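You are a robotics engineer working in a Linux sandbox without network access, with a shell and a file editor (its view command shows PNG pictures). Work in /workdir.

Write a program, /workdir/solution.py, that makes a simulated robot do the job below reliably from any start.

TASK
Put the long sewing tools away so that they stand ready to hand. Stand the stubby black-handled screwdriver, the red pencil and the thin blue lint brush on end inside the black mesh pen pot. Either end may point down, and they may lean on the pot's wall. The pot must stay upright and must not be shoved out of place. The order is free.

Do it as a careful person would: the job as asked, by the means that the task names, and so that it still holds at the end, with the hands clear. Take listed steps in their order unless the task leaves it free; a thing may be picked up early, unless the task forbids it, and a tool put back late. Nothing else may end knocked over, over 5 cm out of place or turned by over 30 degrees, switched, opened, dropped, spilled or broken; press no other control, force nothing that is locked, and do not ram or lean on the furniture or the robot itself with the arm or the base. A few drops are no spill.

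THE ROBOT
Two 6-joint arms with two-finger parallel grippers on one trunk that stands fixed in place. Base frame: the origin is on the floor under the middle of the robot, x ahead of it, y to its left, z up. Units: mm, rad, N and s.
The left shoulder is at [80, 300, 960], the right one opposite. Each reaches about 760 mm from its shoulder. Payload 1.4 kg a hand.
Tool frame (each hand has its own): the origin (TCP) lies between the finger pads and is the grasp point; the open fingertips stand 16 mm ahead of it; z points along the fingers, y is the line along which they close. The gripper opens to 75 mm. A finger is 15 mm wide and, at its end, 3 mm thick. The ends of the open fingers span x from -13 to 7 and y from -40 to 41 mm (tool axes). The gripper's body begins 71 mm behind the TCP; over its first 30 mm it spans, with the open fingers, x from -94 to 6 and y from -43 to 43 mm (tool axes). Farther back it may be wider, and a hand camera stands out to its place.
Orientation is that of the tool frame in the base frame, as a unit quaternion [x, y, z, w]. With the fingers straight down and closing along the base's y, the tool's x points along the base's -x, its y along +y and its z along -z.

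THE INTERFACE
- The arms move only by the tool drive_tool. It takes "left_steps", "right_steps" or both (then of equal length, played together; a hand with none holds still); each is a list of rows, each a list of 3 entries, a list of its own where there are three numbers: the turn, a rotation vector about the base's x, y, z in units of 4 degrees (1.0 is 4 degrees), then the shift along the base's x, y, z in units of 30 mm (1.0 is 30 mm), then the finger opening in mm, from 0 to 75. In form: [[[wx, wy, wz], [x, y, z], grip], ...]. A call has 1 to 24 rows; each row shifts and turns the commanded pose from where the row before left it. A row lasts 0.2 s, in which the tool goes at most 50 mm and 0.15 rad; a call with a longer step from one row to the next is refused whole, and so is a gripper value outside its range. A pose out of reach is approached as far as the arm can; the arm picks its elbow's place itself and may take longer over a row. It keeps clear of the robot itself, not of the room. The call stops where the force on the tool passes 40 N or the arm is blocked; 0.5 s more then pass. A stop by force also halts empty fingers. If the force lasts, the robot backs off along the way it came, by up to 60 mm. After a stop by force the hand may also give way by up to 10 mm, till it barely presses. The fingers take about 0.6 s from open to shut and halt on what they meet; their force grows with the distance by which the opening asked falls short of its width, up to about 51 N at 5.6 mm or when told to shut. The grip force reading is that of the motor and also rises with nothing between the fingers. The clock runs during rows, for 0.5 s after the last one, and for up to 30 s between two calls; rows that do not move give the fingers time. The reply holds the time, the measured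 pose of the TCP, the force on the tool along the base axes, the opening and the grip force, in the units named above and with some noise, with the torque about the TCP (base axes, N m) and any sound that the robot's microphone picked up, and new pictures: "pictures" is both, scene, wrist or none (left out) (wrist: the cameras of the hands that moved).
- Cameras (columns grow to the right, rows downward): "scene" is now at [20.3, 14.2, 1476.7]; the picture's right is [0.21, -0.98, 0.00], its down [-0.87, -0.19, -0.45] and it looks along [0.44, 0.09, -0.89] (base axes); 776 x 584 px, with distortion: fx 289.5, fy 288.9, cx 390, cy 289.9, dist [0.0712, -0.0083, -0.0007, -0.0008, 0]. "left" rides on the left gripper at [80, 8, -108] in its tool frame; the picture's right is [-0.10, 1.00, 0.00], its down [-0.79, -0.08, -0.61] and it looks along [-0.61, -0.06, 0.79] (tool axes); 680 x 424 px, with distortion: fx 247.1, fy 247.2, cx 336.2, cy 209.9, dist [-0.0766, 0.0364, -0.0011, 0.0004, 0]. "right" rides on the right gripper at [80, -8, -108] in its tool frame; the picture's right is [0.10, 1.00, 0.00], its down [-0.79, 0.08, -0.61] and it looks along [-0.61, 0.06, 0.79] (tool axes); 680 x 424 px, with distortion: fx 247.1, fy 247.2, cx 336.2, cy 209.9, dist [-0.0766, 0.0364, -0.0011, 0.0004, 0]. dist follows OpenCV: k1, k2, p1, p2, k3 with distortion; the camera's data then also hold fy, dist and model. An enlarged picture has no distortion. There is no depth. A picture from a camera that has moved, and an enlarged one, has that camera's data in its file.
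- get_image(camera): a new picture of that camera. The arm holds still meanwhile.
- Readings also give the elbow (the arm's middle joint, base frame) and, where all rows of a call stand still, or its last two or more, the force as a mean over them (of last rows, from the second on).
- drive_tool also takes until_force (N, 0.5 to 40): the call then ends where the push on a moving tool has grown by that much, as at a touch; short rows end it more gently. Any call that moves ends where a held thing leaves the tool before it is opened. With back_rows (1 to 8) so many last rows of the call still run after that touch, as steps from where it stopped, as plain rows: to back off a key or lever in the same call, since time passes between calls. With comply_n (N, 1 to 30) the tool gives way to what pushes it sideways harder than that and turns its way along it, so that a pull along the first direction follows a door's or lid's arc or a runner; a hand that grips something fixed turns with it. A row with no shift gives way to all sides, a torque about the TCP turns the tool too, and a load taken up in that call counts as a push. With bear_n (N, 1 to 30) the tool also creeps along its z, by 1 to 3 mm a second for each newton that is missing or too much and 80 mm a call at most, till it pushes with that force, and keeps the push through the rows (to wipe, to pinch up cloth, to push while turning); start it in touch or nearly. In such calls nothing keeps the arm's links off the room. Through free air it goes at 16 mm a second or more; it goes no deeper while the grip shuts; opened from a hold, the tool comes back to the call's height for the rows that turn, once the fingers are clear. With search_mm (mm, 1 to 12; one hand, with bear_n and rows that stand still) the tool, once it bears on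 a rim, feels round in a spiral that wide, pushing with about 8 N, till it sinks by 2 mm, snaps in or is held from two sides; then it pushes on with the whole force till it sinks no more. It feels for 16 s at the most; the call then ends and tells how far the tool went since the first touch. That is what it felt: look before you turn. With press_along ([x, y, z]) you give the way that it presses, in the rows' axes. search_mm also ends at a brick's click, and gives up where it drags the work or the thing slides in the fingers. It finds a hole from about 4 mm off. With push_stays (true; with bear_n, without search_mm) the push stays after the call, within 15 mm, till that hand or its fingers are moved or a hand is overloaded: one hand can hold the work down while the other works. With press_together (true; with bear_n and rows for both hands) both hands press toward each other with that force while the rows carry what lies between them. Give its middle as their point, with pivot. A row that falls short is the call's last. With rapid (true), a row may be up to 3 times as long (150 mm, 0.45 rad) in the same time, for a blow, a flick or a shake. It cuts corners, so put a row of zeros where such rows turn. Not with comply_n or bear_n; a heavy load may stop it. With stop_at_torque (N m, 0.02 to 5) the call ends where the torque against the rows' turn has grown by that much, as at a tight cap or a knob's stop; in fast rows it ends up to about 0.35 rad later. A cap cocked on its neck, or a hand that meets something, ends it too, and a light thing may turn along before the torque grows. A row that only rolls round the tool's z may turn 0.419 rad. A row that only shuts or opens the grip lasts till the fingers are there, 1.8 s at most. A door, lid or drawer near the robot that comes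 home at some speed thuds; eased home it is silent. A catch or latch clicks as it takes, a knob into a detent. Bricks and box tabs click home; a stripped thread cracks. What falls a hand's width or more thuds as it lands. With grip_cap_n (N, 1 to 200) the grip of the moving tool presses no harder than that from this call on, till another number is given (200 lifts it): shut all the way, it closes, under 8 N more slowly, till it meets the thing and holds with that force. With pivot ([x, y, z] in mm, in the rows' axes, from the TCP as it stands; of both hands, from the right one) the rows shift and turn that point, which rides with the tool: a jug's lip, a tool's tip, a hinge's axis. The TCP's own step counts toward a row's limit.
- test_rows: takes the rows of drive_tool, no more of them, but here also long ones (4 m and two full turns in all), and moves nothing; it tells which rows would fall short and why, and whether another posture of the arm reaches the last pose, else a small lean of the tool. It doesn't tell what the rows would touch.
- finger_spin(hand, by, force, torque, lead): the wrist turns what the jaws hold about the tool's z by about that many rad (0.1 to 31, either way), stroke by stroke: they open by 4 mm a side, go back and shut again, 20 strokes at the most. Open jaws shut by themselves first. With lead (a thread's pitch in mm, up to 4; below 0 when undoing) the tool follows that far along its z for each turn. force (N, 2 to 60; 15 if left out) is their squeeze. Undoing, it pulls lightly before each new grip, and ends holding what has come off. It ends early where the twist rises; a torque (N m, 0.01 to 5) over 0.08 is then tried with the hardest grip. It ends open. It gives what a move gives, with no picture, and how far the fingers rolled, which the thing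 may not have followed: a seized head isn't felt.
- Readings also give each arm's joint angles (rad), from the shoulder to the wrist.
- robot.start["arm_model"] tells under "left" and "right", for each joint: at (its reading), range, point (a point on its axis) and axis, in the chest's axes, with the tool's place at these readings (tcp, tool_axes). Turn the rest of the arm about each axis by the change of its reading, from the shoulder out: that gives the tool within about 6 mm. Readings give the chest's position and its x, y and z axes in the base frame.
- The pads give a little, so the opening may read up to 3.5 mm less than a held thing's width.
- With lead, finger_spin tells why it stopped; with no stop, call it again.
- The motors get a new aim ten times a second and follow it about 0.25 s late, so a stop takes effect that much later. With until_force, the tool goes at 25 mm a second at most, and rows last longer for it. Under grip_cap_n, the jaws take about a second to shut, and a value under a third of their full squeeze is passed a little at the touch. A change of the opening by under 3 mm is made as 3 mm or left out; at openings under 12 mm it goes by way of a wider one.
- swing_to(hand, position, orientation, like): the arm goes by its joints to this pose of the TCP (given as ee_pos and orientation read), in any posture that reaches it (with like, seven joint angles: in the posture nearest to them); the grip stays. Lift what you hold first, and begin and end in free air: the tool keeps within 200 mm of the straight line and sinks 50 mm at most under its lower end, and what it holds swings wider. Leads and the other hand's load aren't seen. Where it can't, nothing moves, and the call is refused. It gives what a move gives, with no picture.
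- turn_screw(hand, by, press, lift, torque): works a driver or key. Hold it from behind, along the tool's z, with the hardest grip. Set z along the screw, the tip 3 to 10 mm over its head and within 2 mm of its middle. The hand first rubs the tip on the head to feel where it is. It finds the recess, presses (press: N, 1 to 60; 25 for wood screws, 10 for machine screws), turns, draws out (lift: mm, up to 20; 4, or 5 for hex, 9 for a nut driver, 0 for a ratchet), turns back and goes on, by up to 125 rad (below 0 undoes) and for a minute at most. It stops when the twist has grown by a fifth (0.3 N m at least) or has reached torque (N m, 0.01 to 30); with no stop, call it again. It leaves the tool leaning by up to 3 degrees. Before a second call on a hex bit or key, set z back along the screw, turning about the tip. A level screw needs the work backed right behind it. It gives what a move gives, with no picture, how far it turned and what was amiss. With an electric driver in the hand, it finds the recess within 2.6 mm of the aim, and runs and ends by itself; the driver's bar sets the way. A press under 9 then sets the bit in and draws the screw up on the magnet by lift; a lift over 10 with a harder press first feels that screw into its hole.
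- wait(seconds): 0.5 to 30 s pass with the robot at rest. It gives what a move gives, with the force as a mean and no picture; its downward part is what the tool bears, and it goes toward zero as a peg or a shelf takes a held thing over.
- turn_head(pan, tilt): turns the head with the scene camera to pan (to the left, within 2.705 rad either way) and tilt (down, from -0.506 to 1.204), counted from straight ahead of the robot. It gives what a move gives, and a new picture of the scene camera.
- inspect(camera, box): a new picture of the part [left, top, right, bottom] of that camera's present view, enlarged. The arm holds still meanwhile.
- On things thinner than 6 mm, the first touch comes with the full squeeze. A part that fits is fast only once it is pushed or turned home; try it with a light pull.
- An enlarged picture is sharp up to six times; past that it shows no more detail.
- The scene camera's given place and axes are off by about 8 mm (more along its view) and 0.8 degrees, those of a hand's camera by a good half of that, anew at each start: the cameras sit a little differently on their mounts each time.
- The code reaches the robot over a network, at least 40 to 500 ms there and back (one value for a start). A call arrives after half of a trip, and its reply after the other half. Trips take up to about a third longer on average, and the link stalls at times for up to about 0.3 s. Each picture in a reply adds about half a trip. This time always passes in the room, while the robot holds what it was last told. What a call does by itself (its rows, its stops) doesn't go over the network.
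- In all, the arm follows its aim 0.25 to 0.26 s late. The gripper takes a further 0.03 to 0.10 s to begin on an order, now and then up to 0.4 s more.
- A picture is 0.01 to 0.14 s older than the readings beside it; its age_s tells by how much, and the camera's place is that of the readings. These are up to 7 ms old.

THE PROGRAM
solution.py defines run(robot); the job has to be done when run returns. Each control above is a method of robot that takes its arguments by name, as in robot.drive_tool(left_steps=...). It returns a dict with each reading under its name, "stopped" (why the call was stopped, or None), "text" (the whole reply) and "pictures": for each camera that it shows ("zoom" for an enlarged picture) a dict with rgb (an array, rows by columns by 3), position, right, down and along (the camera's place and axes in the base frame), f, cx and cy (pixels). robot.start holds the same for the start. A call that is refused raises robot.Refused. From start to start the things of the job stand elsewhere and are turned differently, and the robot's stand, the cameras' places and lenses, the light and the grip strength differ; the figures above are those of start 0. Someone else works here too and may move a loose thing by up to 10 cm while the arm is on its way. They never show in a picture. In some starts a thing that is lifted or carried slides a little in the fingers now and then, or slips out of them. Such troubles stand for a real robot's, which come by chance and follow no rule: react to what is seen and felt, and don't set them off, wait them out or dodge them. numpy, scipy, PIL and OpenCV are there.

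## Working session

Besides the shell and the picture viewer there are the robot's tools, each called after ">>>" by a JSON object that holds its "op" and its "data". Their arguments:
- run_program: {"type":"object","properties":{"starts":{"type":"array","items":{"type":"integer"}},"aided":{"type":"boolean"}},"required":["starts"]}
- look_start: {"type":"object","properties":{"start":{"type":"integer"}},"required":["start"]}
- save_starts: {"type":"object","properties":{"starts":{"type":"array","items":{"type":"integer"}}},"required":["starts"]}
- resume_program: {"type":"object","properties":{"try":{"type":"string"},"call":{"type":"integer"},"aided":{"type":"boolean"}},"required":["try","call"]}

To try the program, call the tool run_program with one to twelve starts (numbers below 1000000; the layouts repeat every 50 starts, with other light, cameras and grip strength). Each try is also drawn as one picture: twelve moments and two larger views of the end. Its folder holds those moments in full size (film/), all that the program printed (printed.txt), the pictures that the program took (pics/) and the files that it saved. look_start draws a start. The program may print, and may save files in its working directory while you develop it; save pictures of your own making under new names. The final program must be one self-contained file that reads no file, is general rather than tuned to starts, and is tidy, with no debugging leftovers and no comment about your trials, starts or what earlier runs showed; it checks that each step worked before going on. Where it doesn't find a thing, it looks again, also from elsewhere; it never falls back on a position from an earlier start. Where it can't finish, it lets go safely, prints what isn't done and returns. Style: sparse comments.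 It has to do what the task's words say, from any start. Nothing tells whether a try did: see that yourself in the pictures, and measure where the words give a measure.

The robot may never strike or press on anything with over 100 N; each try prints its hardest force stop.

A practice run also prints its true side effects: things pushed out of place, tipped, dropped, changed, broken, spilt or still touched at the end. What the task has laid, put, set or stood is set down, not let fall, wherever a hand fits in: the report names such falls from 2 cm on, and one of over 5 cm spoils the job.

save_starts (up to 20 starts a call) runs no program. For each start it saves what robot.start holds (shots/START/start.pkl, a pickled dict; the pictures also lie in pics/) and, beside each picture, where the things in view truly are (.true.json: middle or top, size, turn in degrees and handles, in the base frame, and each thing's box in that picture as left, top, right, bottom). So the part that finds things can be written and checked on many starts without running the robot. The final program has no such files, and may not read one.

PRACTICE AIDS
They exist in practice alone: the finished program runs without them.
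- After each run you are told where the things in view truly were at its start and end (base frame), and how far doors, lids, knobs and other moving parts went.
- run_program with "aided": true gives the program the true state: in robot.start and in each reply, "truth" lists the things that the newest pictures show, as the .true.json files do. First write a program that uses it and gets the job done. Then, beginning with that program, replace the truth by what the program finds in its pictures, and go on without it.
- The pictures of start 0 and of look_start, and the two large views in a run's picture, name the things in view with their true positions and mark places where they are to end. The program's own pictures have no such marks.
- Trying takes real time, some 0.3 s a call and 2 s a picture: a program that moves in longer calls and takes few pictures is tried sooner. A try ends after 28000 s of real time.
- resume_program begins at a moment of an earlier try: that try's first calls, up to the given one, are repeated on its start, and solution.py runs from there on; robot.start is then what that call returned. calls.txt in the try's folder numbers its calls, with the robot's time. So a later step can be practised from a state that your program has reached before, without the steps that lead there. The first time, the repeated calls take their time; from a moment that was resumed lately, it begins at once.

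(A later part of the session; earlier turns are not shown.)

```bash
cd /workdir && cat src/d_arm.py src/e_job.py
```

```text
# ---------------------------------------------------------------- moving

class Setback(Exception):
    """A step went wrong; the job goes on from a fresh look."""


class Arm:
    def __init__(self, robot, side):
        self.robot, self.side = robot, side
        self._read(robot.start)
        self.command, self.grip = self.pose, 75.0
        camera = camera_of(robot.start["pictures"][side])
        self.lens = Pose(self.pose.local(camera.p), self.pose.R.T @ camera.R)
        self.mount, self.mount_score = np.zeros(3), 0.3
        self.bias = np.zeros(3)  # its readings less the head's, for the same place on the table
        self.grasp = self.tool = self.held = None

    def _read(self, reply):
        self.pose = Pose(np.array(reply[f"{self.side}_ee_pos"], float),
                         Rotation.from_quat(reply[f"{self.side}_orientation"]).as_matrix())
        self.opening = reply[f"{self.side}_width"]

    def balls(self):
        hand = hand_balls(self.opening)
        return np.vstack([hand, self.tool.balls(self.held)]) if self.tool else hand

    def is_holding(self):
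        return self.tool is not None and (24 < self.opening < 40 if self.tool.fat else 1.0 < self.opening < 12)

    def follow(self, poses):
        for first in range(0, len(poses), 24):
            rows = []
            for pose in poses[first:first + 24]:
                rows.append([(rotvec(pose.R @ self.command.R.T) / (4 * DEG)).tolist(),
                             ((pose.p - self.command.p) / 30).tolist(), float(self.grip)])
                self.command = pose
            reply = self.robot.drive_tool(**{f"{self.side}_steps": rows})
            self._read(reply)
            if reply["stopped"]:
                self.command = self.pose
            if self.tool and not self.is_holding():
                name, self.tool = self.tool.name, None
                raise Setback(f"the {name} left the fingers")
            if reply["stopped"]:
                raise Setback(reply["stopped"])

        self.grip = opening
        self.follow([self.command] * 2)

    def line(self, goal, step=12.0):
        start = self.command
        rotation = rotvec(goal.R @ start.R.T)
        count = int(max(norm(goal.p - start.p) / step, norm(rotation) / 0.06)) + 1
        self.follow([Pose(start.p + share * (goal.p - start.p), turn(share * rotation) @ start.R)
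                     for share in np.arange(1, count + 1) / count])

    def shift(self, by, step=12.0):
        self.line(self.command.shifted(by), step)

    def travel(self, goal, scene=None):
        """Goes by the joints, arching as high as it takes to clear the table and the pot."""
        start, stop = inverse(self.side, self.command), inverse(self.side, goal)
        balls = self.balls()

        def path(arch, shares):
            joints = start + shares[:, None] * (stop - start)
            joints[:, 1] -= arch * np.sin(np.pi / 2 * np.minimum(4 * np.minimum(shares, 1 - shares), 1))
            return [forward(self.side, q) for q in joints]

        def gap(pose):
            there = placed(balls, pose)
            return min(gap_to_table(there) + 10, scene.pot_gap(there - np.append(self.bias, 0)) if scene else np.inf)

        def shortfall(arch):
            shares = np.linspace(0, 1, 31)
            gaps = np.array([gap(pose) for pose in path(arch, shares)])
            wanted = np.minimum(40, np.minimum(gaps[0] + 120 * shares, gaps[-1] + 120 * (1 - shares)) - 4)
            return max((wanted - gaps).max(), 0) + arch

        arch = min(np.arange(0, 0.9, 0.1), key=shortfall)
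        fine = np.linspace(0, 1, 121)
        poses = path(arch, fine)
        rows = np.cumsum([0] + [max(norm(b.p - a.p) / 28, norm(rotvec(b.R @ a.R.T)) / 0.1, np.abs(stop - start).max() / 11)
                                for a, b in zip(poses, poses[1:])])
        count = int(rows[-1]) + 3
        pace = np.minimum(np.minimum(np.arange(1, count + 1), np.arange(count, 0, -1)), 3) / 3
        done = np.cumsum(pace) / pace.sum() * rows[-1]
        self.follow(path(arch, np.interp(done, rows, fine)))

    def reach(self, goal, point, tolerance=2.0, tries=5):
        """Moves straight until the readings show that point of the hand at its goal."""
        for attempt in range(tries):
            error = goal.place(point) - self.pose.place(point)
            rotation = rotvec(goal.R @ self.pose.R.T) * (attempt < 2)
            if norm(error) < tolerance and norm(rotation) < 2 * DEG:
                return
            self.line(self.command.turned(turn(rotation), self.command.place(point)).shifted(error))

    def lower(self, point, aim, height, step=4.0):
        """Brings the point down along aim(z) to that height; True if something bears the hand before."""
        stalled = 0.0
        while stalled < 7:
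            here = self.pose.place(point)
            if here[2] < height + 1:
                return False
            drop = min(step, max(here[2] - height, 3))
            drift = (aim(here[2]) - here) * (X + Y) * (0.6 if stalled < 3 else 0)
            self.shift(aim(here[2] - drop) - aim(here[2]) + np.clip(drift, -3, 3))
            sunk = here[2] - self.pose.place(point)[2]
            stalled = stalled + drop - max(sunk, 0) if sunk < 0.4 * drop else 0.0
        return True

    def touch_down(self, point, place):
        return self.lower(point, lambda z: place * (X + Y) + z * Z, place[2] - 35)

    def rise(self, point, height):
        """Raises the point to that height from a touch, which first takes the press and the play out."""
        for extra in (12, 3, 2, 2, 2, 2):
            short = height - self.pose.place(point)[2]
            if short < 1.5:
                return
            self.shift((0.7 * short + extra) * Z)

    def let_go(self, opening):
        self.tool = None
        self.set_grip(opening)
        self.shift(65 * Z)

    def fingertip_level(self):
        return self.pose.place(np.vstack(finger_points(self.opening, [FINGER_END])))[:, 2].min()

    def look(self, distance, calibrate=False):
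        view = View(self.robot.get_image(camera=self.side)["pictures"][self.side], distance)
        view.camera = Pose(self.pose.place(self.lens.p), self.pose.R @ self.lens.R)
        if calibrate:
            mount, score = fit_mount(view, self.pose, self.opening)
            if score > self.mount_score:
                self.mount, self.mount_score = mount, score
        view.camera = view.camera.shifted(self.pose.R @ self.mount)
        view.hide_hand(self.pose, self.opening)
        return view

    def parking(self):
        return Pose(np.array([230.0, 470.0 * outward(self.side), 1000.0]),
                    hand_axes(np.pi + 40 * DEG * outward(self.side), -10 * DEG))


# ---------------------------------------------------------------- the job

class Job:
    def __init__(self, robot):
        self.robot = robot
        self.arms = {side: Arm(robot, side) for side in SIDES}
        self.head = self.scene = None
        self.inserted = {}  # tool: which end went down
        self.failed = []    # grasps that did not work

    # ------------------------------------------------------------ looking

    def aim_head(self, pan=0.0, tilt=0.95):
        self.head = View(self.robot.turn_head(pan=pan, tilt=tilt)["pictures"]["scene"], 850)

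    def zoom(self, points):
        """An enlarged view that takes in the points."""
        pixels = self.head.project(points)
        middle, size = (pixels.min(0) + pixels.max(0)) / 2, self.head.size
        half = size / 2 * np.clip((np.ptp(pixels, axis=0) / size).max(), 1 / 8, 1)
        middle = np.clip(middle, half, size - half)
        box = [int(round(v)) for v in (*(middle - half), *(middle + half))]
        picture = self.robot.inspect(camera="scene", box=box)["pictures"]["zoom"]
        return View(picture, norm(points.mean(0) - self.head.camera.p))

    def watch_pot(self, around, reach):
        """Finds the pot again within reach of that place; the view, and how far the pot has moved."""
        corners = np.array([-1, 1]) * (reach + 50)
        view = self.zoom(np.vstack([around + grid(corners, corners, [0, 100]), around + 210 * Z]))
        foot, score = find_pot(view, table_spots(around, reach, reach, 4, TABLE))
        if score < 0.22:
            raise Setback("the pot is not to be seen")
        moved, self.scene.foot = norm(foot - self.scene.foot), foot
        return view, moved

    def find_contents(self, view, foot):
        view = copy.deepcopy(view)
        hide_rim(view, foot)
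        for tool, way in self.inserted.items():
            rod, _ = find_standing(view, tool, way, foot)
            if rod is not None:
                self.scene.standing[tool] = Rod(rod.c - foot, rod.d)

    def survey(self, far=760, wide=450):
        """Looks over the table for the pot, the tools and the free room."""
        views = [self.zoom(grid([290, far], [-60 * sign, wide * sign], [TABLE, POT_RIM])) for sign in (1, -1)]
        region = [(far + 290) / 2, 0], (far - 290) / 2, wide
        foot, score = max((find_pot(view, table_spots(*region, 5, TABLE)) for view in views), key=lambda f: f[1])
        if score < 0.22:
            raise Setback("the pot is not to be seen")

        def bare(points):
            found = np.array([view.sample(points * (X + Y) + TABLE * Z) for view in views])
            seen = found[..., SEEN] > 0.99
            return seen.any(0) & ~(seen & (found[..., :SEEN].max(-1) > -0.15)).any(0)

        scene = self.scene = Scene(foot, {}, self.scene.standing if self.scene else {}, bare)
        if self.inserted:
            self.find_contents(self.watch_pot(foot, 12)[0], scene.foot)
        for view in views:
            self.find_tools(view, scene.foot, region)

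    def find_tools(self, view, foot, region):
        """Notes the tools that lie on the table in this view."""
        scene = self.scene
        hide_pot(view, foot)
        for tool, rod in scene.standing.items():
            view.hide_tool(tool, Rod(rod.c + foot, rod.d))
        for tool in TOOLS:
            rod, score = find_lying(view, tool, table_spots(*region, 3, TABLE + tool.axis_height))
            if score > scene.scores.get(tool, 0.3 * tool.half):
                scene.lying[tool], scene.scores[tool] = Rod(rod.c + scene.foot - foot, rod.d), score
                scene.standing.pop(tool, None)
                self.inserted.pop(tool, None)

    def search(self, tool):
        """Looks for a missing tool over more of the table, then with each hand's camera from beside the pot."""
        def is_found():
            return tool in self.scene.lying or tool in self.scene.standing

        self.aim_head(tilt=0.85)
        self.survey(900, 620)
        for arm in self.arms.values():
            if is_found():
                return
            foot = self.scene.foot + arm.bias
            yaw = -outward(arm.side) * 60 * DEG
            arm.grip = 60.0
            arm.travel(viewpoint(arm.side, yaw, 190 * Z, foot), self.scene)
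            view = arm.look(300)
            foot, score = find_pot(view, foot + grid(span(44, 4), span(44, 4), span(20, 4)))
            if score > 0.13:
                self.find_contents(view, foot)
                self.find_tools(view, foot, (foot, 300, 400))
            self.park(arm)

    # ------------------------------------------------------------ on the table

    def park(self, arm):
        if norm(arm.pose.p - arm.parking().p) > 25:
            arm.travel(arm.parking(), self.scene)

    def spot_from_above(self, arm, grasp):
        """Hovers over a lying tool and returns its pose as the arm's readings have it."""
        tool, rod = grasp.tool, self.scene.lying[grasp.tool]
        gap = grasp.gap(rod, self.scene)
        hover = grasp.pose(rod).shifted(HOVER * Z)
        away = max(40 - gap, 0) * unit((hover.place(-60 * (X + Z)) - self.scene.foot) * (X + Y))
        arm.grip = 60.0
        arm.travel(max((hover.shifted(by) for by in (away + arm.bias, away, 0 * Z)),
                       key=lambda pose: joint_room(arm.side, pose) > 0), self.scene)
        view = arm.look(200, calibrate=True)
        seen, _ = find_lying(view, tool, table_spots(rod.c + arm.bias, 50, 50, 2, rod.c[2]), 0.04)
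        if seen is None or seen.d @ rod.d < 0.96:
            raise Setback(f"the {tool.name} is not where it was")
        surprise = norm((seen.c - rod.c - arm.bias)[:2])
        arm.bias = (seen.c - rod.c) * (X + Y)
        if surprise > max(gap - 8, 18):
            raise Setback(f"the {tool.name} may have been moved")
        return seen

    def straddle(self, arm, grasp, rod):
        """Sets the open fingers on the table on both sides of the tool; returns its pose as seen from there."""
        tool = grasp.tool
        arm.grip = grasp.opening
        for _ in range(3):
            goal = grasp.pose(rod)
            if joint_room(arm.side, goal, goal.shifted(25 * Z)) < -0.02:
                raise Setback(f"the {tool.name} is out of this hand's reach")
            arm.reach(goal.shifted(34 * Z), grasp.pad, 3.0, 3)
            arm.shift(-14 * Z)
            if not arm.touch_down(grasp.pad, goal.place(grasp.pad)):
                raise Setback("the fingers did not find the table")
            view = arm.look(150)
            level = arm.fingertip_level() + tool.axis_height
            rod, _ = fit_lying(view, tool, Rod(rod.c * (X + Y) + level * Z, rod.d))
            if not is_plain(view, tool, rod, 0.3):
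                raise Setback(f"the {tool.name} is not between the fingers")
            error = rod.at(grasp.station) - arm.pose.place(grasp.pad)
            if abs(error @ rod.d) < (4.5 if tool.fat else 6) and abs(error @ np.cross(Z, rod.d)) < 7:
                break
        return rod

    def pick(self, arm, grasp):
        """Takes a lying tool and lifts it a little."""
        tool = grasp.tool
        rod = self.straddle(arm, grasp, self.spot_from_above(arm, grasp))
        if tool.fat:
            arm.rise(grasp.pad, rod.c[2])
        elif abs(grasp.lean) > 10 * DEG:
            arm.set_grip(15.0)
            arm.shift(-5 * Z)
        arm.set_grip(0.0)
        held = rod.within(arm.pose)
        arm.grasp, arm.tool, arm.held = grasp, tool, Rod(held.c * (X + Z), unit(held.d * (X + Z)))
        arm.shift(45 * Z, 8.0)

    def lay(self, arm, lie):
        """Sets the held tool down on the table."""
        grasp = arm.grasp
        goal = grasp.pose(lie).shifted(arm.bias)
        arm.travel(goal.shifted(40 * Z), self.scene)
        arm.shift(-18 * Z)
        arm.touch_down(grasp.pad, goal.place(grasp.pad))
        arm.let_go(grasp.opening)

    # ------------------------------------------------------------ at the pot

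    def sight_pot(self, arm, foot, reach):
        """The pot's foot as the arm's readings have it, from the hand's camera; None if it is not seen."""
        view = arm.look(norm(foot + 95 * Z - arm.pose.place(arm.lens.p)))
        view.hide_tool(arm.tool, arm.held.carried(arm.pose), 1.0)
        found, score = find_pot(view, foot + grid(span(reach, 4), span(reach, 4), span(min(reach, 20), 4)))
        return found if score > 0.13 else None

    def line_up(self, arm):
        """Brings the held tool over the pot; returns the fingers' heading and the pot's foot in the arm's readings."""
        tool, scene = arm.tool, self.scene
        for _ in range(4):
            around = scene.foot
            yaw = plan_heading(arm.side, tool, arm.held, around, self.head.camera.p)
            if yaw is None:
                raise Setback("the pot is out of this hand's reach")
            arm.travel(viewpoint(arm.side, yaw, lower_end(tool, arm.held)[1], around + arm.bias), scene)
            before, moved = self.watch_pot(around, 112)
            if moved > 4:
                self.find_contents(before, scene.foot)
            if moved > 20:
                continue
            foot = self.sight_pot(arm, scene.foot + arm.bias, 44)
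            if foot is None:
                raise Setback("the hand does not see the pot")
            entry = plan_entry(arm.side, tool, arm.held, yaw, scene)
            arm.line(entry.pose(foot, OVER_POT + (25 if entry.room(arm.side, foot + 20 * Z) > 0 else 8)), 15.0)
            arm.reach(entry.pose(foot, OVER_POT), entry.end, 3.0, 2)
            view, moved = self.watch_pot(around, 112)
            if moved < 4:
                view.show_change(before)
                held, offset, score = fit_carried(view, tool, arm.held, arm.pose.shifted(scene.foot - foot))
                if score > 4:
                    arm.held, foot = held, foot - offset
                return yaw, foot
        raise Setback("the pot does not stay in its place")

    def insert(self, arm):
        """Stands the held tool in the pot."""
        tool, blocked = arm.tool, []
        yaw, foot = self.line_up(arm)

        def descend(height, step):
            floor = foot[2] + entry.spot[2]
            return arm.lower(entry.end, lambda z: entry.aim(foot, z - floor), floor + height, step)

        for _ in range(4):
            entry = plan_entry(arm.side, tool, arm.held, yaw, self.scene, blocked)
            arm.reach(entry.pose(foot, OVER_POT), entry.end, 2.0, 4)
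            borne = descend(62, 8.0)
            if tool.fat and not borne:
                nearer = self.sight_pot(arm, foot, 12)
                foot = foot if nearer is None else nearer
                arm.reach(entry.pose(foot, 56), entry.end, 2.0, 4)
            borne = borne or descend(14, 8.0) or descend(-16, 4.0)
            height = arm.pose.place(entry.end)[2] - entry.aim(foot, 0)[2]
            if height < 16:
                self.inserted[tool] = lower_end(tool, arm.held)[0]
                arm.let_go(arm.opening + (9 if tool.fat else 14))
                return
            blocked.append(entry.aim(0 * foot, 84))
            arm.shift(entry.aim(foot, OVER_POT + 18) - entry.aim(foot, height))
        raise Setback(f"the {tool.name} does not go down into the pot")

    # ------------------------------------------------------------ the whole

    def reaching_sides(self, tool):
        held = pot_grasps(tool, SIDES, tool.pitches)[0].held()
        return [side for side in SIDES
                if plan_heading(side, tool, held, self.scene.foot, self.head.camera.p) is not None]

    def advance(self, tool):
        """Puts the tool into the pot, or first to where it is easier to take."""
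        task = tool, self.scene.lying[tool], self.scene, self.reaching_sides(tool), self.failed
        grasp, lie = plan_pot_grasp(*task), None
        if grasp is None:
            grasp, lie = plan_shift(*task)
        if grasp is None:
            raise Setback(f"no hand reaches the {tool.name} and the pot")
        arm = self.arms[grasp.side]
        self.failed.append(grasp)
        self.pick(arm, grasp)
        if lie is None:
            self.insert(arm)
        else:
            self.lay(arm, lie)
        self.failed.pop()

    def clear_hands(self):
        """Sets down whatever is still held and parks both arms."""
        for arm in self.arms.values():
            if arm.tool:
                was = self.scene.lying[arm.tool]
                if self.scene.pot_gap(placed(arm.balls(), arm.pose.shifted(-arm.bias))) < 10:
                    arm.shift(max(POT_RIM + 30 - placed(arm.balls(), arm.pose)[:, 2].min(), 0) * Z)
                lies = free_lies(arm.tool, was, self.scene, self.reaching_sides(arm.tool) or SIDES)
                self.lay(arm, plan_lie(arm.grasp, lies, self.scene) or was)
            elif self.scene and arm.fingertip_level() < POT_RIM - 5:
                arm.let_go(max(arm.opening, 20))
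            self.park(arm)

    def work(self):
        """Returns the tools that are not seen to stand in the pot."""
        tries = Counter()
        for _ in range(30):
            try:
                self.clear_hands()
                if self.head is None:
                    self.aim_head()
                self.survey()
                tool = next((tool for tool in TOOLS if tool not in self.scene.standing and tries[tool] < 8), None)
                if tool is None:
                    break
                tries[tool] += 1
                if tool not in self.scene.lying:
                    tries[tool] += 3
                    self.search(tool)
                if tool in self.scene.lying:
                    self.advance(tool)
            except (Setback, self.robot.Refused) as setback:
                print(f"Trying again: {setback}")
        return [tool for tool in TOOLS if not self.scene or tool not in self.scene.standing]


def run(robot):
    left_over = Job(robot).work()
    for tool in left_over:
        print(f"Not done: the {tool.name} is not seen to stand in the pot.")
    if not left_over:
        print("All three tools stand in the pot.")
```

```bash
cd /workdir && cat dev/hook.py dev/build.py dev/rv.py dev/tile.py dev/t8.py
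```

```text
import pickle as _pk, traceback as _tb
np.set_printoptions(precision=1, suppress=True)
_T, _V, _L, _S = [], [], [], {'n': 0, 'depth': 0, 'truth': {}, 't': 0}
_NAME = {'screwdriver': 'stubby screwdriver', 'lint brush': 'lint brush', 'pencil': 'pencil'}
def _say(*a): _T.append(f"[{_S['n']}] " + ' '.join(f'{x:.2f}' if isinstance(x, float) else str(x) for x in a))
class _Robot:
    def __init__(s, r): s._r = r; s.Refused = r.Refused; s.start = r.start; s._note('start', {}, r.start)
    def _note(s, n, k, r):
        for t in r.get('truth') or []: _S['truth'][t['name']] = t
        _L.append((_S['n'], n, k, {a: b for a, b in r.items() if a not in ('pictures',)}))
        if r.get('stopped'): _say('STOPPED', r['stopped'][:150])
        for line in r.get('text', '').split('\n'):
            if 'sound' in line or 'thud' in line or 'heard' in line: _say('SOUND', line)
    def __getattr__(s, n):
        def f(**k):
            _S['n'] += 1; r = getattr(s._r, n)(**k); s._note(n, k, r); return r
        return f
_vi = View.__init__
def _vinit(s, picture, distance):
    _vi(s, picture, distance); s.id = len(_V); s.pic = picture; s.distance = distance; s.im = picture['rgb'][..., ::-1].copy(); s.n = _S['n']; s.truth = dict(_S['truth']); _V.append(s)
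View.__init__ = _vinit
def _poly(v, pts, col): cv2.polylines(v.im, [np.round(np.clip(v.project(pts), -3000, 3000) * 8).astype(np.int32)], False, col, 1, cv2.LINE_AA, 3)
def _rod(v, tool, rod, col=(0, 255, 0)):
    s, r = np.array(tool.profile).T; a = unit(np.cross(rod.d, rod.c - v.camera.p))
    _poly(v, np.vstack([rod.at(s) + r[:, None] * a, (rod.at(s) - r[:, None] * a)[::-1], rod.at(s[:1]) + r[0] * a]), col)
def _pot(v, f):
    for h, r in ((98, 40.5), (0, 40.5)): _poly(v, f + h * Z + r * heading(np.arange(41) * 9 * DEG), (0, 255, 255))
def _tr(name):
    t = _S['truth'].get(name); return f"true {t['centre']} yaw {t['yaw']} tilt {t['tilt']}" if t else ''
def _wrap(name, after):
    f = globals()[name]
    def g(*a, **k):
        _S['depth'] += 1
        try: r = f(*a, **k)
        finally: _S['depth'] -= 1
        if _S['depth'] == 0: after(r, *a)
        return r
    globals()[name] = g
def _rodfit(name):
    def after(r, v, tool, *a):
        if r[0] is None:
            if v.pic.get('dist') is not None or name == 'find_standing': _say(name, f'v{v.id}', tool.name, None, float(r[1]))
            return
        extra = ''
        if name in ('fit_slide', 'fit_hanging', 'fit_lying'):
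            _rod(v, tool, a[0], (255, 0, 255)); extra = f'moved {r[0].c - a[0].c} {rotvec(Rotation.align_vectors(r[0].d[None], a[0].d[None])[0].as_matrix()) / DEG}'
        _rod(v, tool, r[0]); _say(name, f'v{v.id}', tool.name, r[0].c, f'yaw {bearing(r[0].d) / DEG:.0f} tilt {np.arccos(abs(r[0].d[2])) / DEG:.0f} score {r[1]:.1f} q', *map(float, tool_quality(v, tool, r[0])), extra, _tr(_NAME[tool.name]) if name in ('find_standing', 'find_lying') else '')
    return after
for _n in ('find_lying', 'fit_lying', 'find_standing'): _wrap(_n, _rodfit(_n))
def _carried(r, v, tool, held, hand):
    a, b = held.carried(hand), r[0].carried(hand.shifted(r[1])); v.im[..., 2] = np.maximum(v.im[..., 2], (v.maps[..., 0] + .5) * 160)
    _rod(v, tool, a, (255, 0, 255)); _rod(v, tool, b); e = lower_end(tool, held)[0] * tool.half
    _say('carried', f'v{v.id}', 'score', float(r[2]), 'offset', r[1][:2], 'slide', float((r[0].c - held.c) @ held.d), 'pivot', float(np.cross(held.d, r[0].d)[1] / DEG), 'tip moved', b.at(e) - a.at(e), _tr(_NAME[tool.name]), 'mine', b.c)
    v.args = (tool.name, held.c, held.d, hand.p, hand.R)
_wrap('fit_carried', _carried)
View.__deepcopy__ = lambda s, m: (lambda c: (c.__dict__.update(s.__dict__), setattr(c, 'maps', s.maps.copy()), c)[-1])(object.__new__(View))
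_wrap('find_pot', lambda r, v, *a: (_pot(v, r[0]), r[1] > .36 and len(a[0]) > 9000 and v.pic.get('dist') is None or _say('find_pot', f'v{v.id}', r[0], float(r[1]))))
_wrap('fit_mount', lambda r, v, *a: _say('mount', f'v{v.id}', r[0], float(r[1])))
def _g(g): return g and f'{g.side} s{g.station} w{g.way} p{g.pitch / DEG:.0f} l{g.lean / DEG:.0f}'
_wrap('plan_pot_grasp', lambda r, *a: r and _say('POT GRASP', a[0].name, _g(r), 'room', float(r.room(a[1])), 'gap', float(r.gap(a[1], a[2]))))
_wrap('plan_shift', lambda r, *a: _say('SHIFT', a[0].name, _g(r[0]), r[1] and (r[1].c, round(bearing(r[1].d) / DEG))))
_wrap('plan_entry', lambda r, *a: _say('entry yaw', round(a[3] / DEG), 'slant', round(np.arccos(-r.R[2, 2]) / DEG), 'spot', r.spot, 'end', r.end, 'down', r.down))
def _meth(cls, name, after):
    f = getattr(cls, name)
    def g(s, *a, **k):
        r = f(s, *a, **k); after(r, s, *a); return r
    setattr(cls, name, g)
_meth(Arm, 'lower', lambda r, s, p, aim, h, *a: _say('lower', r, 'at', s.pose.place(p), 'off', (s.pose.place(p) - aim(s.pose.place(p)[2]))[:2], 'to', float(h), 'tips', float(s.fingertip_level())))
_meth(Arm, 'reach', lambda r, s, g, p, *a: norm(g.place(p) - s.pose.place(p)) > 2.5 and _say('reach err', s.pose.place(p) - g.place(p)))
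_meth(Arm, 'set_grip', lambda r, s, o: _say('grip', float(o), '->', s.opening))
_meth(Job, 'line_up', lambda r, s, arm: _say('line_up bias', r[1] - s.scene.foot, 'w', arm.opening))
_meth(Job, 'pick', lambda r, s, arm, g: _say('picked', arm.held.c, round(np.arctan2(arm.held.d[2], arm.held.d[0]) / DEG), 'plan', g.held().c, 'bias', arm.bias, 'w', arm.opening))
_si = Setback.__init__
Setback.__init__ = lambda s, m: (_si(s, m), _say('SETBACK', m))[0]
_run = run
def run(robot):
    try: _run(_Robot(robot))
    except Exception: _say(_tb.format_exc()); print(_tb.format_exc()[-400:])
    finally:
        open('trace.txt', 'w').write('\n'.join(_T) + '\n')
        for v in _V:
            e = cv2.Canny((v.maps[..., 3] * 255).astype(np.uint8), 50, 100); v.im[e > 0] = (255, 200, 0)
            cv2.imwrite(f'v{v.id:02d}.jpg', v.im, [cv2.IMWRITE_JPEG_QUALITY, 88])
        _pk.dump({'calls': _L, 'views': [dict(n=v.n, args=getattr(v, 'args', None), distance=v.distance, camera=(v.camera.p, v.camera.R), truth=v.truth, pic={**v.pic, 'rgb': cv2.imencode('.png', v.pic['rgb'])[1]}) for v in _V]}, open('log.pkl', 'wb'))
import glob,sys
src=''.join(open(f).read() for f in sorted(glob.glob('/workdir/src/*.py')))
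open('/workdir/dev/core.py','w').write(src)
if len(sys.argv)>1:
    open('/workdir/solution.py','w').write(src+''.join('\n\n'+open(f).read() for f in sys.argv[1:] if f!='final'))
import pickle,sys,os
src=open('/workdir/dev/core.py').read()+'\n'+open('/workdir/dev/hook.py').read()
exec(src)
from tile import tile
_C={}
def load(run,i):
    if run not in _C: _C[run]=pickle.load(open(f'/workdir/runs/{run}/log.pkl','rb'))
    L=_C[run];d=L['views'][i];pic={**d['pic'],'rgb':cv2.imdecode(d['pic']['rgb'],1)}
    _S['truth']=d['truth'];v=View(pic,d['distance']);v.camera=Pose(*d['camera']);v.id=i
    name,k=[(c[1],c[2]) for c in L['calls'] if c[0]==d['n']][0]
    if name=='get_image':
        s=k['camera'];r=[c[3] for c in L['calls'] if c[0]<=d['n'] and s+'_ee_pos' in c[3]][-1]
        v.hand=Pose(np.array(r[s+'_ee_pos']),Rotation.from_quat(r[s+'_orientation']).as_matrix());v.opening=r[s+'_width'];v.hide_hand(v.hand,v.opening)
    return v
def show(cols,w,crop=None):
    print('\n'.join(t[:200] for t in _T));tile([v.im for v in _V if not getattr(v,'skip',0)],cols,w,labels=[str(v.id) for v in _V if not getattr(v,'skip',0)])
import sys,cv2,numpy as np,os
def tile(files,cols,w,out='dev/t.png',labels=None):
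    ims=[]
    for i,f in enumerate(files):
        im=cv2.imread(f) if isinstance(f,str) else f
        s=w/im.shape[1];im=cv2.resize(im,None,fx=s,fy=s,interpolation=cv2.INTER_AREA if s<1 else cv2.INTER_CUBIC)
        lab=labels[i] if labels else (os.path.basename(f)[:-4] if isinstance(f,str) else str(i))
        cv2.putText(im,lab,(4,16),0,0.5,(0,0,255),1,cv2.LINE_AA);ims.append(im)
    rows=[]
    for r in range(0,len(ims),cols):
        g=ims[r:r+cols];h=max(i.shape[0] for i in g)
        row=np.zeros((h,w*cols,3),np.uint8)
        for k,i in enumerate(g): row[:i.shape[0],k*w:k*w+i.shape[1]]=i[:,:w]
        rows.append(row)
    cv2.imwrite(out,np.vstack(rows))
if __name__=='__main__':
    tile(sys.argv[3:],int(sys.argv[1]),int(sys.argv[2]))
from core import *
import json,time
N={'stubby screwdriver':SCREWDRIVER,'lint brush':BRUSH,'pencil':PENCIL}
eye=np.array([33,0,1488.])
for i in range(30):
    T={t['name']:t for t in json.load(open(f'shots/{i}/pics/000_scene.true.json'))['things']}
    foot=np.array(T['pen pot']['centre'][:2]+[TABLE]);edge=T['marking chalk']['centre'][0]-373
    sc=Scene(foot,{N[n]:Rod(np.array(T[n]['centre'][:2]+[TABLE+N[n].axis_height]),heading(T[n]['yaw']*DEG)) for n in N},{})
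    o=[];t0=time.time()
    for tool in TOOLS:
        m=np.zeros((1000,1200),np.uint8);m[int(edge):int(edge)+315,:1000]=1;cv2.circle(m,(int(foot[1]+600),int(foot[0])),45,0,-1)
        for b in sc.others(tool): cv2.circle(m,(int(b[1]+600),int(b[0])),int(b[3]+5),0,-1)
        sc.bare=lambda p:m[p[...,0].astype(int),p[...,1].astype(int)+600]>0
        ys={s:plan_heading(s,tool,pot_grasps(tool,[s],[25])[0].held(),foot,eye) for s in SIDES};sides=[s for s in SIDES if ys[s] is not None]
        rod=sc.lying[tool];g=plan_pot_grasp(tool,rod,sc,sides)
        if g: o.append(f'{g.side[0]} p{g.pitch/DEG:.0f} l{g.lean/DEG:.0f} y{(ys[g.side]-bearing(foot-eye))/DEG:.0f}'.ljust(34))
        else:
            g,lie=plan_shift(tool,rod,sc,sides)
            o.append(('NONE' if g is None else f'SHIFT {g.side[0]} s{g.station} p{g.pitch/DEG:.0f} l{g.lean/DEG:.0f} d{norm(lie.c-rod.c):.0f} t{wrap(bearing(lie.d)-bearing(rod.d))/DEG:.0f}').ljust(34))
        del sc.lying[tool]
    print(str(i).ljust(2),*o,len(sides),round(time.time()-t0))
print(inverse('left',Pose(np.array([230.0, 470.0, 1000.0]),hand_axes(np.pi + 40 * DEG, -10 * DEG))))
```

```bash
cd /workdir && python3 dev/build.py dev/hook.py
```

```text
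(no output)
```

>>> {"op": "run_program", "data": {"starts": [0,26,8,22], "aided": true}}

```text
start 0: the program ran to its end; ended at 300 s after 231 calls; force stops 27, the hardest at 40 N; side effects: none; picture: runs/007_start0/film.png
truly, at the start (base frame, mm): stubby screwdriver middle [485.0, -168.0, 796.0], turned 155.0 degrees; pen pot middle [579.0, 34.0, 829.0], turned -174.0 degrees; pencil middle [679.0, 232.0, 784.0], turned -98.0 degrees; lint brush middle [643.0, -74.0, 784.0], turned -87.0 degrees; marking chalk middle [771.0, 289.0, 783.0], turned -20.0 degrees; marking chalk middle [774.0, 361.0, 783.0], turned -70.0 degrees; calico swatch middle [774.0, -133.0, 780.0], its own corners [[707.0, -81.0, 781.0], [711.0, -180.0, 780.0], [840.0, -182.0, 780.0], [835.0, -84.0, 781.0]], 100% lying open; cotton swatch middle [783.0, 147.0, 780.0], its own corners [[729.0, 212.0, 780.0], [711.0, 115.0, 782.0], [836.0, 84.0, 780.0], [854.0, 181.0, 780.0]], 100% lying open
truly, at the end (base frame, mm): stubby screwdriver middle [585.0, 44.0, 832.0], turned -127.0 degrees; pen pot middle [580.0, 35.0, 829.0], turned -175.0 degrees; pencil middle [679.0, 232.0, 784.0], turned -98.0 degrees; lint brush middle [552.0, -118.0, 784.0], turned -44.0 degrees; calico swatch middle [774.0, -133.0, 780.0], its own corners [[707.0, -81.0, 781.0], [711.0, -180.0, 780.0], [840.0, -182.0, 780.0], [835.0, -84.0, 781.0]], 100% lying open; denim swatch middle [773.0, 6.0, 781.0], its own corners [[721.0, 72.0, 781.0], [700.0, -24.0, 781.0], [824.0, -57.0, 781.0], [845.0, 39.0, 781.0]], 100% lying open; cotton swatch middle [783.0, 147.0, 780.0], its own corners [[729.0, 212.0, 780.0], [711.0, 115.0, 782.0], [836.0, 84.0, 780.0], [854.0, 181.0,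 780.0]], 100% lying open; empty bobbin middle [970.0, -115.0, 786.0], turned -90.0 degrees; empty bobbin middle [970.0, -70.0, 786.0], turned -90.0 degrees; duster middle [925.0, 63.0, 781.0], its own corners [[855.0, 123.0, 781.0], [864.0, -6.0, 781.0], [994.0, 3.0, 781.0], [984.0, 132.0, 781.0]], 100% lying open; front machine bobbin cover middle [896.0, -402.0, 861.0], slid to 0.0 (shut 0.0, open 32.0); broken plastic bobbin middle [975.0, -40.0, 786.0], turned -60.0 degrees
truly, parts that move: front machine bobbin cover slides from 0 (shut) to 32 (open) mm: 0 at the start, 0 to 0 on the way, 0 at the end; tweezers leg turns from 0 (shut) to 3 (open) degrees: -0 at the start, -0 to -0 on the way, -0 at the end; front machine presser foot slides from 0 (shut) to 9 (open) mm: -0 at the start, -0 to -0 on the way, -0 at the end
tool passed its limit at 40 N (the readings are from after the stop); the commanded pose is now the measured one
Trying again: stopped in row 4 (right hand): the force on the tool passed its limit at 40 N (the readings are from after the stop); the commanded pose is now the measured one
Trying again: stopped in row 2 (right hand): the force on the tool passed its limit at 40 N (the readings are from after the stop); the commanded pose is now the measured one
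Trying again: stopped in row 3 (right hand): the force on the tool passed its limit at 40 N (the readings are from after the stop); the commanded pose is now the measured one
Trying again: stopped in row 4 (right hand): the force on the tool passed its limit at 40 N (the readings are from after the stop); the commanded pose is now the measured one
Trying again: stopped in row 3 (right hand): the force on the tool passed its limit at 40 N (the readings are from after the stop); the commanded pose is now the measured one
Trying again: stopped in row 4 (right hand): the force on the tool passed its limit at 40 N (the readings are from after the stop); the commanded pose is now the measured one
Trying again: stopped in row 4 (right hand): the force on the tool passed its limit at 40 N (the readings are from after the stop); the commanded pose is now the measured one
Trying again: stopped in row 4 (right hand): the force on the tool passed its limit at 40 N (the readings are from after the stop); the commanded pose is now the measured one
Trying again: stopped in row 3 (right hand): the force on the tool passed its limit at 40 N (the readings are from after the stop); the commanded pose is now the measured one
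Trying again: stopped in row 4 (right hand): the force on the tool passed its limit at 40 N (the readings are from after the stop); the commanded pose is now the measured one
Trying again: stopped in row 5 (right hand): the force on the tool passed its limit at 40 N (the readings are from after the stop); the commanded pose is now the measured one
Trying again: stopped in row 2 (right hand): the force on the tool passed its limit at 40 N (the readings are from after the stop); the commanded pose is now the measured one
Trying again: stopped in row 3 (right hand): the force on the tool passed its limit at 40 N (the readings are from after the stop); the commanded pose is now the measured one
Not done: the lint brush is not seen to stand in the pot.
Not done: the pencil is not seen to stand in the pot.

start 26: the program ran to its end; ended at 541 s after 348 calls; force stops 0; side effects: none; picture: runs/007_start26/film.png
truly, at the start (base frame, mm): stubby screwdriver middle [659.0, -91.0, 796.0], turned 122.0 degrees; pen pot middle [499.0, 25.0, 829.0], turned 61.0 degrees; pencil middle [626.0, 211.0, 784.0], turned -115.0 degrees; lint brush middle [606.0, -213.0, 784.0], turned -166.0 degrees; marking chalk middle [771.0, 289.0, 783.0], turned -20.0 degrees; marking chalk middle [774.0, 361.0, 783.0], turned -70.0 degrees; calico swatch middle [774.0, -133.0, 780.0], its own corners [[707.0, -81.0, 781.0], [711.0, -180.0, 780.0], [840.0, -182.0, 780.0], [835.0, -84.0, 781.0]], 100% lying open; cotton swatch middle [783.0, 147.0, 780.0], its own corners [[729.0, 212.0, 780.0], [711.0, 115.0, 782.0], [836.0, 84.0, 780.0], [854.0, 181.0, 780.0]], 100% lying open
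truly, at the end (base frame, mm): stubby screwdriver middle [508.0, 44.0, 823.0], turned -116.0 degrees; pen pot middle [511.0, 49.0, 829.0], turned 61.0 degrees; pencil middle [484.0, 58.0, 864.0], turned -61.0 degrees; lint brush middle [529.0, 42.0, 838.0], turned -119.0 degrees
truly, parts that move: front machine bobbin cover slides from 0 (shut) to 32 (open) mm: 0 at the start, 0 to 0 on the way, 0 at the end; front machine threader grip turns from 0 (shut) to 10 (open) degrees: -0 at the start, -0 to -0 on the way, -0 at the end; front machine needle bar slides from 0 (shut) to 32 (open) mm: 0 at the start, 0 to 0 on the way, 0 at the end; front machine presser foot slides from 0 (shut) to 9 (open) mm: -0 at the start, -0 to -0 on the way, -0 at the end; tweezers leg turns from 0 (shut) to 3 (open) degrees: -0 at the start, -0 to -0 on the way, -0 at the end; front machine tension dial turns from 0 (shut) to 200 (open) degrees: 80 at the start, 80 to 80 on the way, 80 at the end; front machine reverse lever slides from 0 (shut) to 13 (open) mm: -0 at the start, -0 to -0 on the way, -0 at the end; front machine stitch length dial turns from 0 (shut) to 120 (open) degrees: 40 at the start, 40 to 40 on the way, 40 at the end
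Trying again: the screwdriver is out of this hand's reach
Trying again: the screwdriver is not between the fingers
Trying again: the screwdriver is not between the fingers
Trying again: the fingers did not find the table
All three tools stand in the pot.

start 8: the program ran to its end; ended at 584 s after 289 calls; force stops 0; side effects: none; picture: runs/007_start8/film.png
truly, at the start (base frame, mm): stubby screwdriver middle [486.0, -179.0, 796.0], turned -68.0 degrees; pen pot middle [634.0, -71.0, 829.0], turned 51.0 degrees; pencil middle [551.0, 113.0, 784.0], turned 2.0 degrees; lint brush middle [578.0, -303.0, 784.0], turned -174.0 degrees; marking chalk middle [774.0, 261.0, 783.0], turned -70.0 degrees; calico swatch middle [774.0, -233.0, 780.0], its own corners [[707.0, -181.0, 781.0], [711.0, -280.0, 780.0], [840.0, -282.0, 780.0], [835.0, -184.0, 781.0]], 100% lying open; marking chalk middle [771.0, 189.0, 783.0], turned -20.0 degrees; denim swatch middle [773.0, -94.0, 781.0], its own corners [[721.0, -28.0, 781.0], [700.0, -124.0, 781.0], [824.0, -157.0, 781.0], [845.0, -61.0, 781.0]], 100% lying open
truly, at the end (base frame, mm): stubby screwdriver middle [559.0, -167.0, 794.0], turned -70.0 degrees; pen pot middle [634.0, -71.0, 829.0], turned 51.0 degrees; pencil middle [620.0, -62.0, 855.0], turned -52.0 degrees; lint brush middle [578.0, -303.0, 784.0], turned -174.0 degrees
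truly, parts that move: front machine bobbin cover slides from 0 (shut) to 32 (open) mm: 0 at the start, 0 to 0 on the way, 0 at the end; front machine presser foot slides from 0 (shut) to 9 (open) mm: -0 at the start, -0 to -0 on the way, -0 at the end; tweezers leg turns from 0 (shut) to 3 (open) degrees: -0 at the start, -0 to -0 on the way, -0 at the end; front machine threader grip turns from 0 (shut) to 10 (open) degrees: -0 at the start, -0 to -0 on the way, -0 at the end; front machine needle threader slides from 0 (shut) to 34 (open) mm: -0 at the start, -0 to -0 on the way, -0 at the end; front machine needle bar slides from 0 (shut) to 32 (open) mm: 0 at the start, 0 to 0 on the way, 0 at the end; front machine needle clamp screw turns from 0 (shut) to 180 (open) degrees: 0 at the start, 0 to 0 on the way, 0 at the end; front machine presser foot lever turns from 0 (shut) to 62 (open) degrees: -0 at the start, -0 to -0 on the way, -0 at the end
Trying again: the screwdriver is out of this hand's reach
Trying again: the screwdriver is not where it was
Trying again: the screwdriver is not where it was
Trying again: the screwdriver is not where it was
Trying again: the screwdriver is not where it was
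Trying again: the screwdriver is not where it was
Trying again: the screwdriver is not where it was
Trying again: the screwdriver is not where it was
Trying again: the lint brush is not where it was
Trying again: the lint brush is not where it was
Trying again: the lint brush is not where it was
Trying again: the lint brush is not where it was
Trying again: the lint brush is not where it was
Trying again: the lint brush is not where it was
Trying again: the lint brush is not where it was
Trying again: the lint brush may have been moved
Trying again: the pot is out of this hand's reach
Not done: the screwdriver is not seen to stand in the pot.
Not done: the lint brush is not seen to stand in the pot.

start 22: the program ran to its end; ended at 460 s after 215 calls; force stops 0; side effects: plate screwdriver on the floor; picture: runs/007_start22/film.png
truly, at the start (base frame, mm): stubby screwdriver middle [428.0, -263.0, 796.0], turned -41.0 degrees; pen pot middle [510.0, -15.0, 829.0], turned -92.0 degrees; pencil middle [471.0, 272.0, 784.0], turned 117.0 degrees; lint brush middle [589.0, -109.0, 784.0], turned -81.0 degrees; marking chalk middle [724.0, 311.0, 783.0], turned -70.0 degrees; marking chalk middle [721.0, 239.0, 783.0], turned -20.0 degrees; calico swatch middle [724.0, -183.0, 780.0], its own corners [[657.0, -131.0, 781.0], [661.0, -230.0, 780.0], [790.0, -232.0, 780.0], [785.0, -134.0, 781.0]], 100% lying open; cotton swatch middle [733.0, 97.0, 780.0], its own corners [[679.0, 162.0, 780.0], [661.0, 65.0, 782.0], [786.0, 34.0, 780.0], [804.0, 131.0, 780.0]], 100% lying open; denim swatch middle [723.0, -44.0, 781.0], its own corners [[671.0, 22.0, 781.0], [650.0, -74.0, 781.0], [774.0, -107.0, 781.0], [795.0, -11.0, 781.0]], 100%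 lying open
truly, at the end (base frame, mm): stubby screwdriver middle [372.0, 517.0, 14.0], turned 87.0 degrees; pen pot middle [514.0, -18.0, 829.0], turned -94.0 degrees; pencil middle [511.0, -34.0, 855.0], turned -95.0 degrees; lint brush middle [485.0, -125.0, 784.0], turned -45.0 degrees
truly, parts that move: front machine bobbin cover slides from 0 (shut) to 32 (open) mm: 0 at the start, 0 to 0 on the way, 0 at the end; front machine threader grip turns from 0 (shut) to 10 (open) degrees: -0 at the start, -0 to -0 on the way, -0 at the end
Trying again: the screwdriver left the fingers
Trying again: the lint brush may have been moved
Trying again: the lint brush may have been moved
Trying again: the lint brush is not where it was
Trying again: the lint brush is not where it was
Trying again: the lint brush is not where it was
Trying again: the lint brush is not where it was
Trying again: the lint brush is not where it was
Trying again: the pencil left the fingers
Not done: the screwdriver is not seen to stand in the pot.
Not done: the lint brush is not seen to stand in the pot.
```

```bash
cd /workdir && head -60 runs/007_start0/trace.txt | cut -c1-220
```

```text
[5] find_lying v1 lint brush [640.2 -65.4 783.6] yaw -88 tilt 90 score 30.0 q 0.50 0.84  true [643.0, -74.0, 784.0] yaw -87.0 tilt 0
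[5] find_lying v1 pencil [680.8 242.  783.6] yaw -99 tilt 90 score 89.3 q 0.82 1.00  true [679.0, 232.0, 784.0] yaw -98.0 tilt 0
[5] find_lying v2 screwdriver [ 477.2 -157.1  796.5] yaw 154 tilt 90 score 36.5 q 0.79 1.00  true [485.0, -168.0, 796.0] yaw 155.0 tilt 0
[5] find_lying v2 lint brush [640.1 -64.4 783.6] yaw -88 tilt 90 score 39.9 q 0.54 1.00  true [643.0, -74.0, 784.0] yaw -87.0 tilt 0
[5] SHIFT screwdriver right s-27 w1 p0 l0 (array([ 480. , -280. ,  796.5]), 90)
[7] mount v3 [ 2.2 -0.5 -2.6] 0.50
[7] find_lying v3 screwdriver [ 490.  -159.1  799.7] yaw 153 tilt 90 score 32.1 q 0.65 1.00  true [485.0, -168.0, 796.0] yaw 155.0 tilt 0
[8] reach err [-1.1  2.7 -0.4]
[19] lower True at [ 516.1 -171.3  789.6] off [2. 0.] to 764.69 tips 781.21
[20] fit_lying v4 screwdriver [ 487.9 -164.2  797.7] yaw 151 tilt 90 score 18.9 q 0.45 1.00 moved [-2.  -5.1  0. ] [ 0.   0.  -2.6] 
[32] lower True at [ 515.9 -176.1  795.2] off [4.5 1.4] to 762.71 tips 786.73
[33] fit_lying v5 screwdriver [ 487.5 -163.5  803.2] yaw 151 tilt 90 score 19.1 q 0.46 1.00 moved [-0.4  0.7  0. ] [0.  0.  0.3] 
[36] grip 0.00 -> 34.90
[37] picked [28.7 -0.  11.2] 0 plan [28.  0.  8.] bias [12.7 -2.   0. ] w 34.90
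[45] lower True at [ 493.9 -309.   806.9] off [ 1.1 -0. ] to 761.50 tips 798.68
[46] grip 54.00 -> 53.70
[48] grip 53.70 -> 53.70
[52] find_lying v6 lint brush [640.2 -64.3 783.6] yaw -88 tilt 90 score 30.5 q 0.51 0.84  true [643.0, -74.0, 784.0] yaw -87.0 tilt 0
[52] find_lying v6 pencil [680.9 241.8 783.6] yaw -99 tilt 90 score 89.6 q 0.82 1.00  true [679.0, 232.0, 784.0] yaw -98.0 tilt 0
[52] find_lying v7 screwdriver [ 479.2 -264.6  796.5] yaw 96 tilt 90 score 23.0 q 0.50 1.00  true [489.0, -279.0, 796.0] yaw 93.0 tilt 0
[52] find_lying v7 lint brush [640.1 -64.9 783.6] yaw -88 tilt 90 score 40.4 q 0.55 1.00  true [643.0, -74.0, 784.0] yaw -87.0 tilt 0
[52] POT GRASP screwdriver right s-32 w1 p25 l0 room 0.35 gap 212.99
[54] mount v8 [ 3.1 -0.6 -2.9] 0.43
[54] find_lying v8 screwdriver [ 493.2 -283.8  797.4] yaw 90 tilt 90 score 48.2 q 0.84 1.00  true [489.0, -279.0, 796.0] yaw 93.0 tilt 0
[68] lower True at [ 493.9 -315.8  792.7] off [ 0.9 -0. ] to 762.43 tips 784.47
[69] fit_lying v9 screwdriver [ 490.5 -289.1  801. ] yaw 89 tilt 90 score 37.9 q 0.69 1.00 moved [-2.7 -5.3  0. ] [ 0.   0.  -0.2] 
[84] lower True at [ 491.2 -321.2  792.1] off [ 1.  -0.1] to 765.97 tips 783.16
[85] fit_lying v10 screwdriver [ 489.9 -290.3  799.7] yaw 89 tilt 90 score 36.0 q 0.67 1.00 moved [-0.6 -1.2  0. ] [ 0.   0.  -0.4] 
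[89] grip 0.00 -> 35.90
[90] picked [27.   0.  21.6] 25 plan [28.4  0.  22.3] bias [ 14.  -19.2   0. ] w 35.90
[93] find_pot v11 [578.2  41.8 780. ] 0.58
[94] find_pot v12 [579.5  49.1 796. ] 0.23
[94] entry yaw 65 slant 55 spot [-2.1 -4.5  4. ] end [69.7  0.  41.4] down [-0. -0. -1.]
[97] reach err [-1.4 -0.9 -4.7]
[98] find_pot v13 [578.4  41.7 780. ] 0.58
[98] carried v13 score 32.62 offset [-1.5  5.1] slide 8.60 pivot -6.02 tip moved [ 1.4 11.4 -9.8] true [580.0, 41.0, 934.0] yaw -135.0 tilt 75 mine [578.2  50.9 928.3]
[98] line_up bias [ 2.6  2.3 16. ] w 35.90
[98] entry yaw 65 slant 55 spot [1.4 3.  4. ] end [73.6  0.  52.7] down [-0. -0. -1.]
[105] lower False at [581.3  45.9 860.5] off [-1.2 -1.2] to 862.00 tips 936.31
[106] find_pot v14 [577.5  41.9 798.7] 0.30
[110] lower True at [582.1  46.6 859.3] off [3.2 1.6] to 816.74 tips 935.64
[111] entry yaw 65 slant 55 spot [1.4 3.  4. ] end [73.6  0.  52.7] down [-0. -0. -1.]
[120] lower False at [579.7  45.2 865.4] off [0.8 0.3] to 864.74 tips 941.64
[121] find_pot v15 [575.8  42.9 798.3] 0.32
[125] reach err [1.2 1.1 5.1]
[133] lower False at [576.5  45.8 812.5] off [-0.7 -0.1] to 816.28 tips 888.90
[140] lower True at [584.   49.6 796. ] off [6.7 3.7] to 786.28 tips 872.24
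[141] grip 44.70 -> 44.40
[147] find_pot v18 [579.4  43.2 780. ] 0.55
[147] find_standing v18 screwdriver [585.1  49.5 831.2] yaw -132 tilt 21 score 0.7 q 0.26 0.94  true [585.0, 44.0, 832.0] yaw -127.0 tilt 76
[147] find_lying v16 lint brush [640.1 -64.  783.6] yaw -88 tilt 90 score 30.6 q 0.51 0.84  true [643.0, -74.0, 784.0] yaw -87.0 tilt 0
[147] find_lying v16 pencil [680.8 241.8 783.6] yaw -99 tilt 90 score 89.4 q 0.82 1.00  true [679.0, 232.0, 784.0] yaw -98.0 tilt 0
[147] find_lying v17 lint brush [640.1 -64.3 783.6] yaw -88 tilt 90 score 40.6 q 0.55 1.00  true [643.0, -74.0, 784.0] yaw -87.0 tilt 0
[147] SHIFT lint brush right s5 w-1 p18 l-20 (array([ 540. , -120. ,  783.6]), -45)
[150] mount v19 [ 2.7 -0.6 -2.2] 0.43
[150] find_lying v19 lint brush [654.1 -68.4 785.2] yaw -89 tilt 90 score 59.9 q 0.74 1.00  true [643.0, -74.0, 784.0] yaw -87.0 tilt 0
[152] STOPPED stopped in row 1 (right hand): the force on the tool passed its limit at 40 N (the readings are from after the stop); the commanded pose is now the me
[152] SETBACK stopped in row 1 (right hand): the force on the tool passed its limit at 40 N (the readings are from after the stop); the commanded pose is now the measured one
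[153] grip 27.70 -> 27.70
[154] STOPPED stopped in row 5 (right hand): the force on the tool passed its limit at 40 N (the readings are from after the stop); the commanded pose is now the me
```

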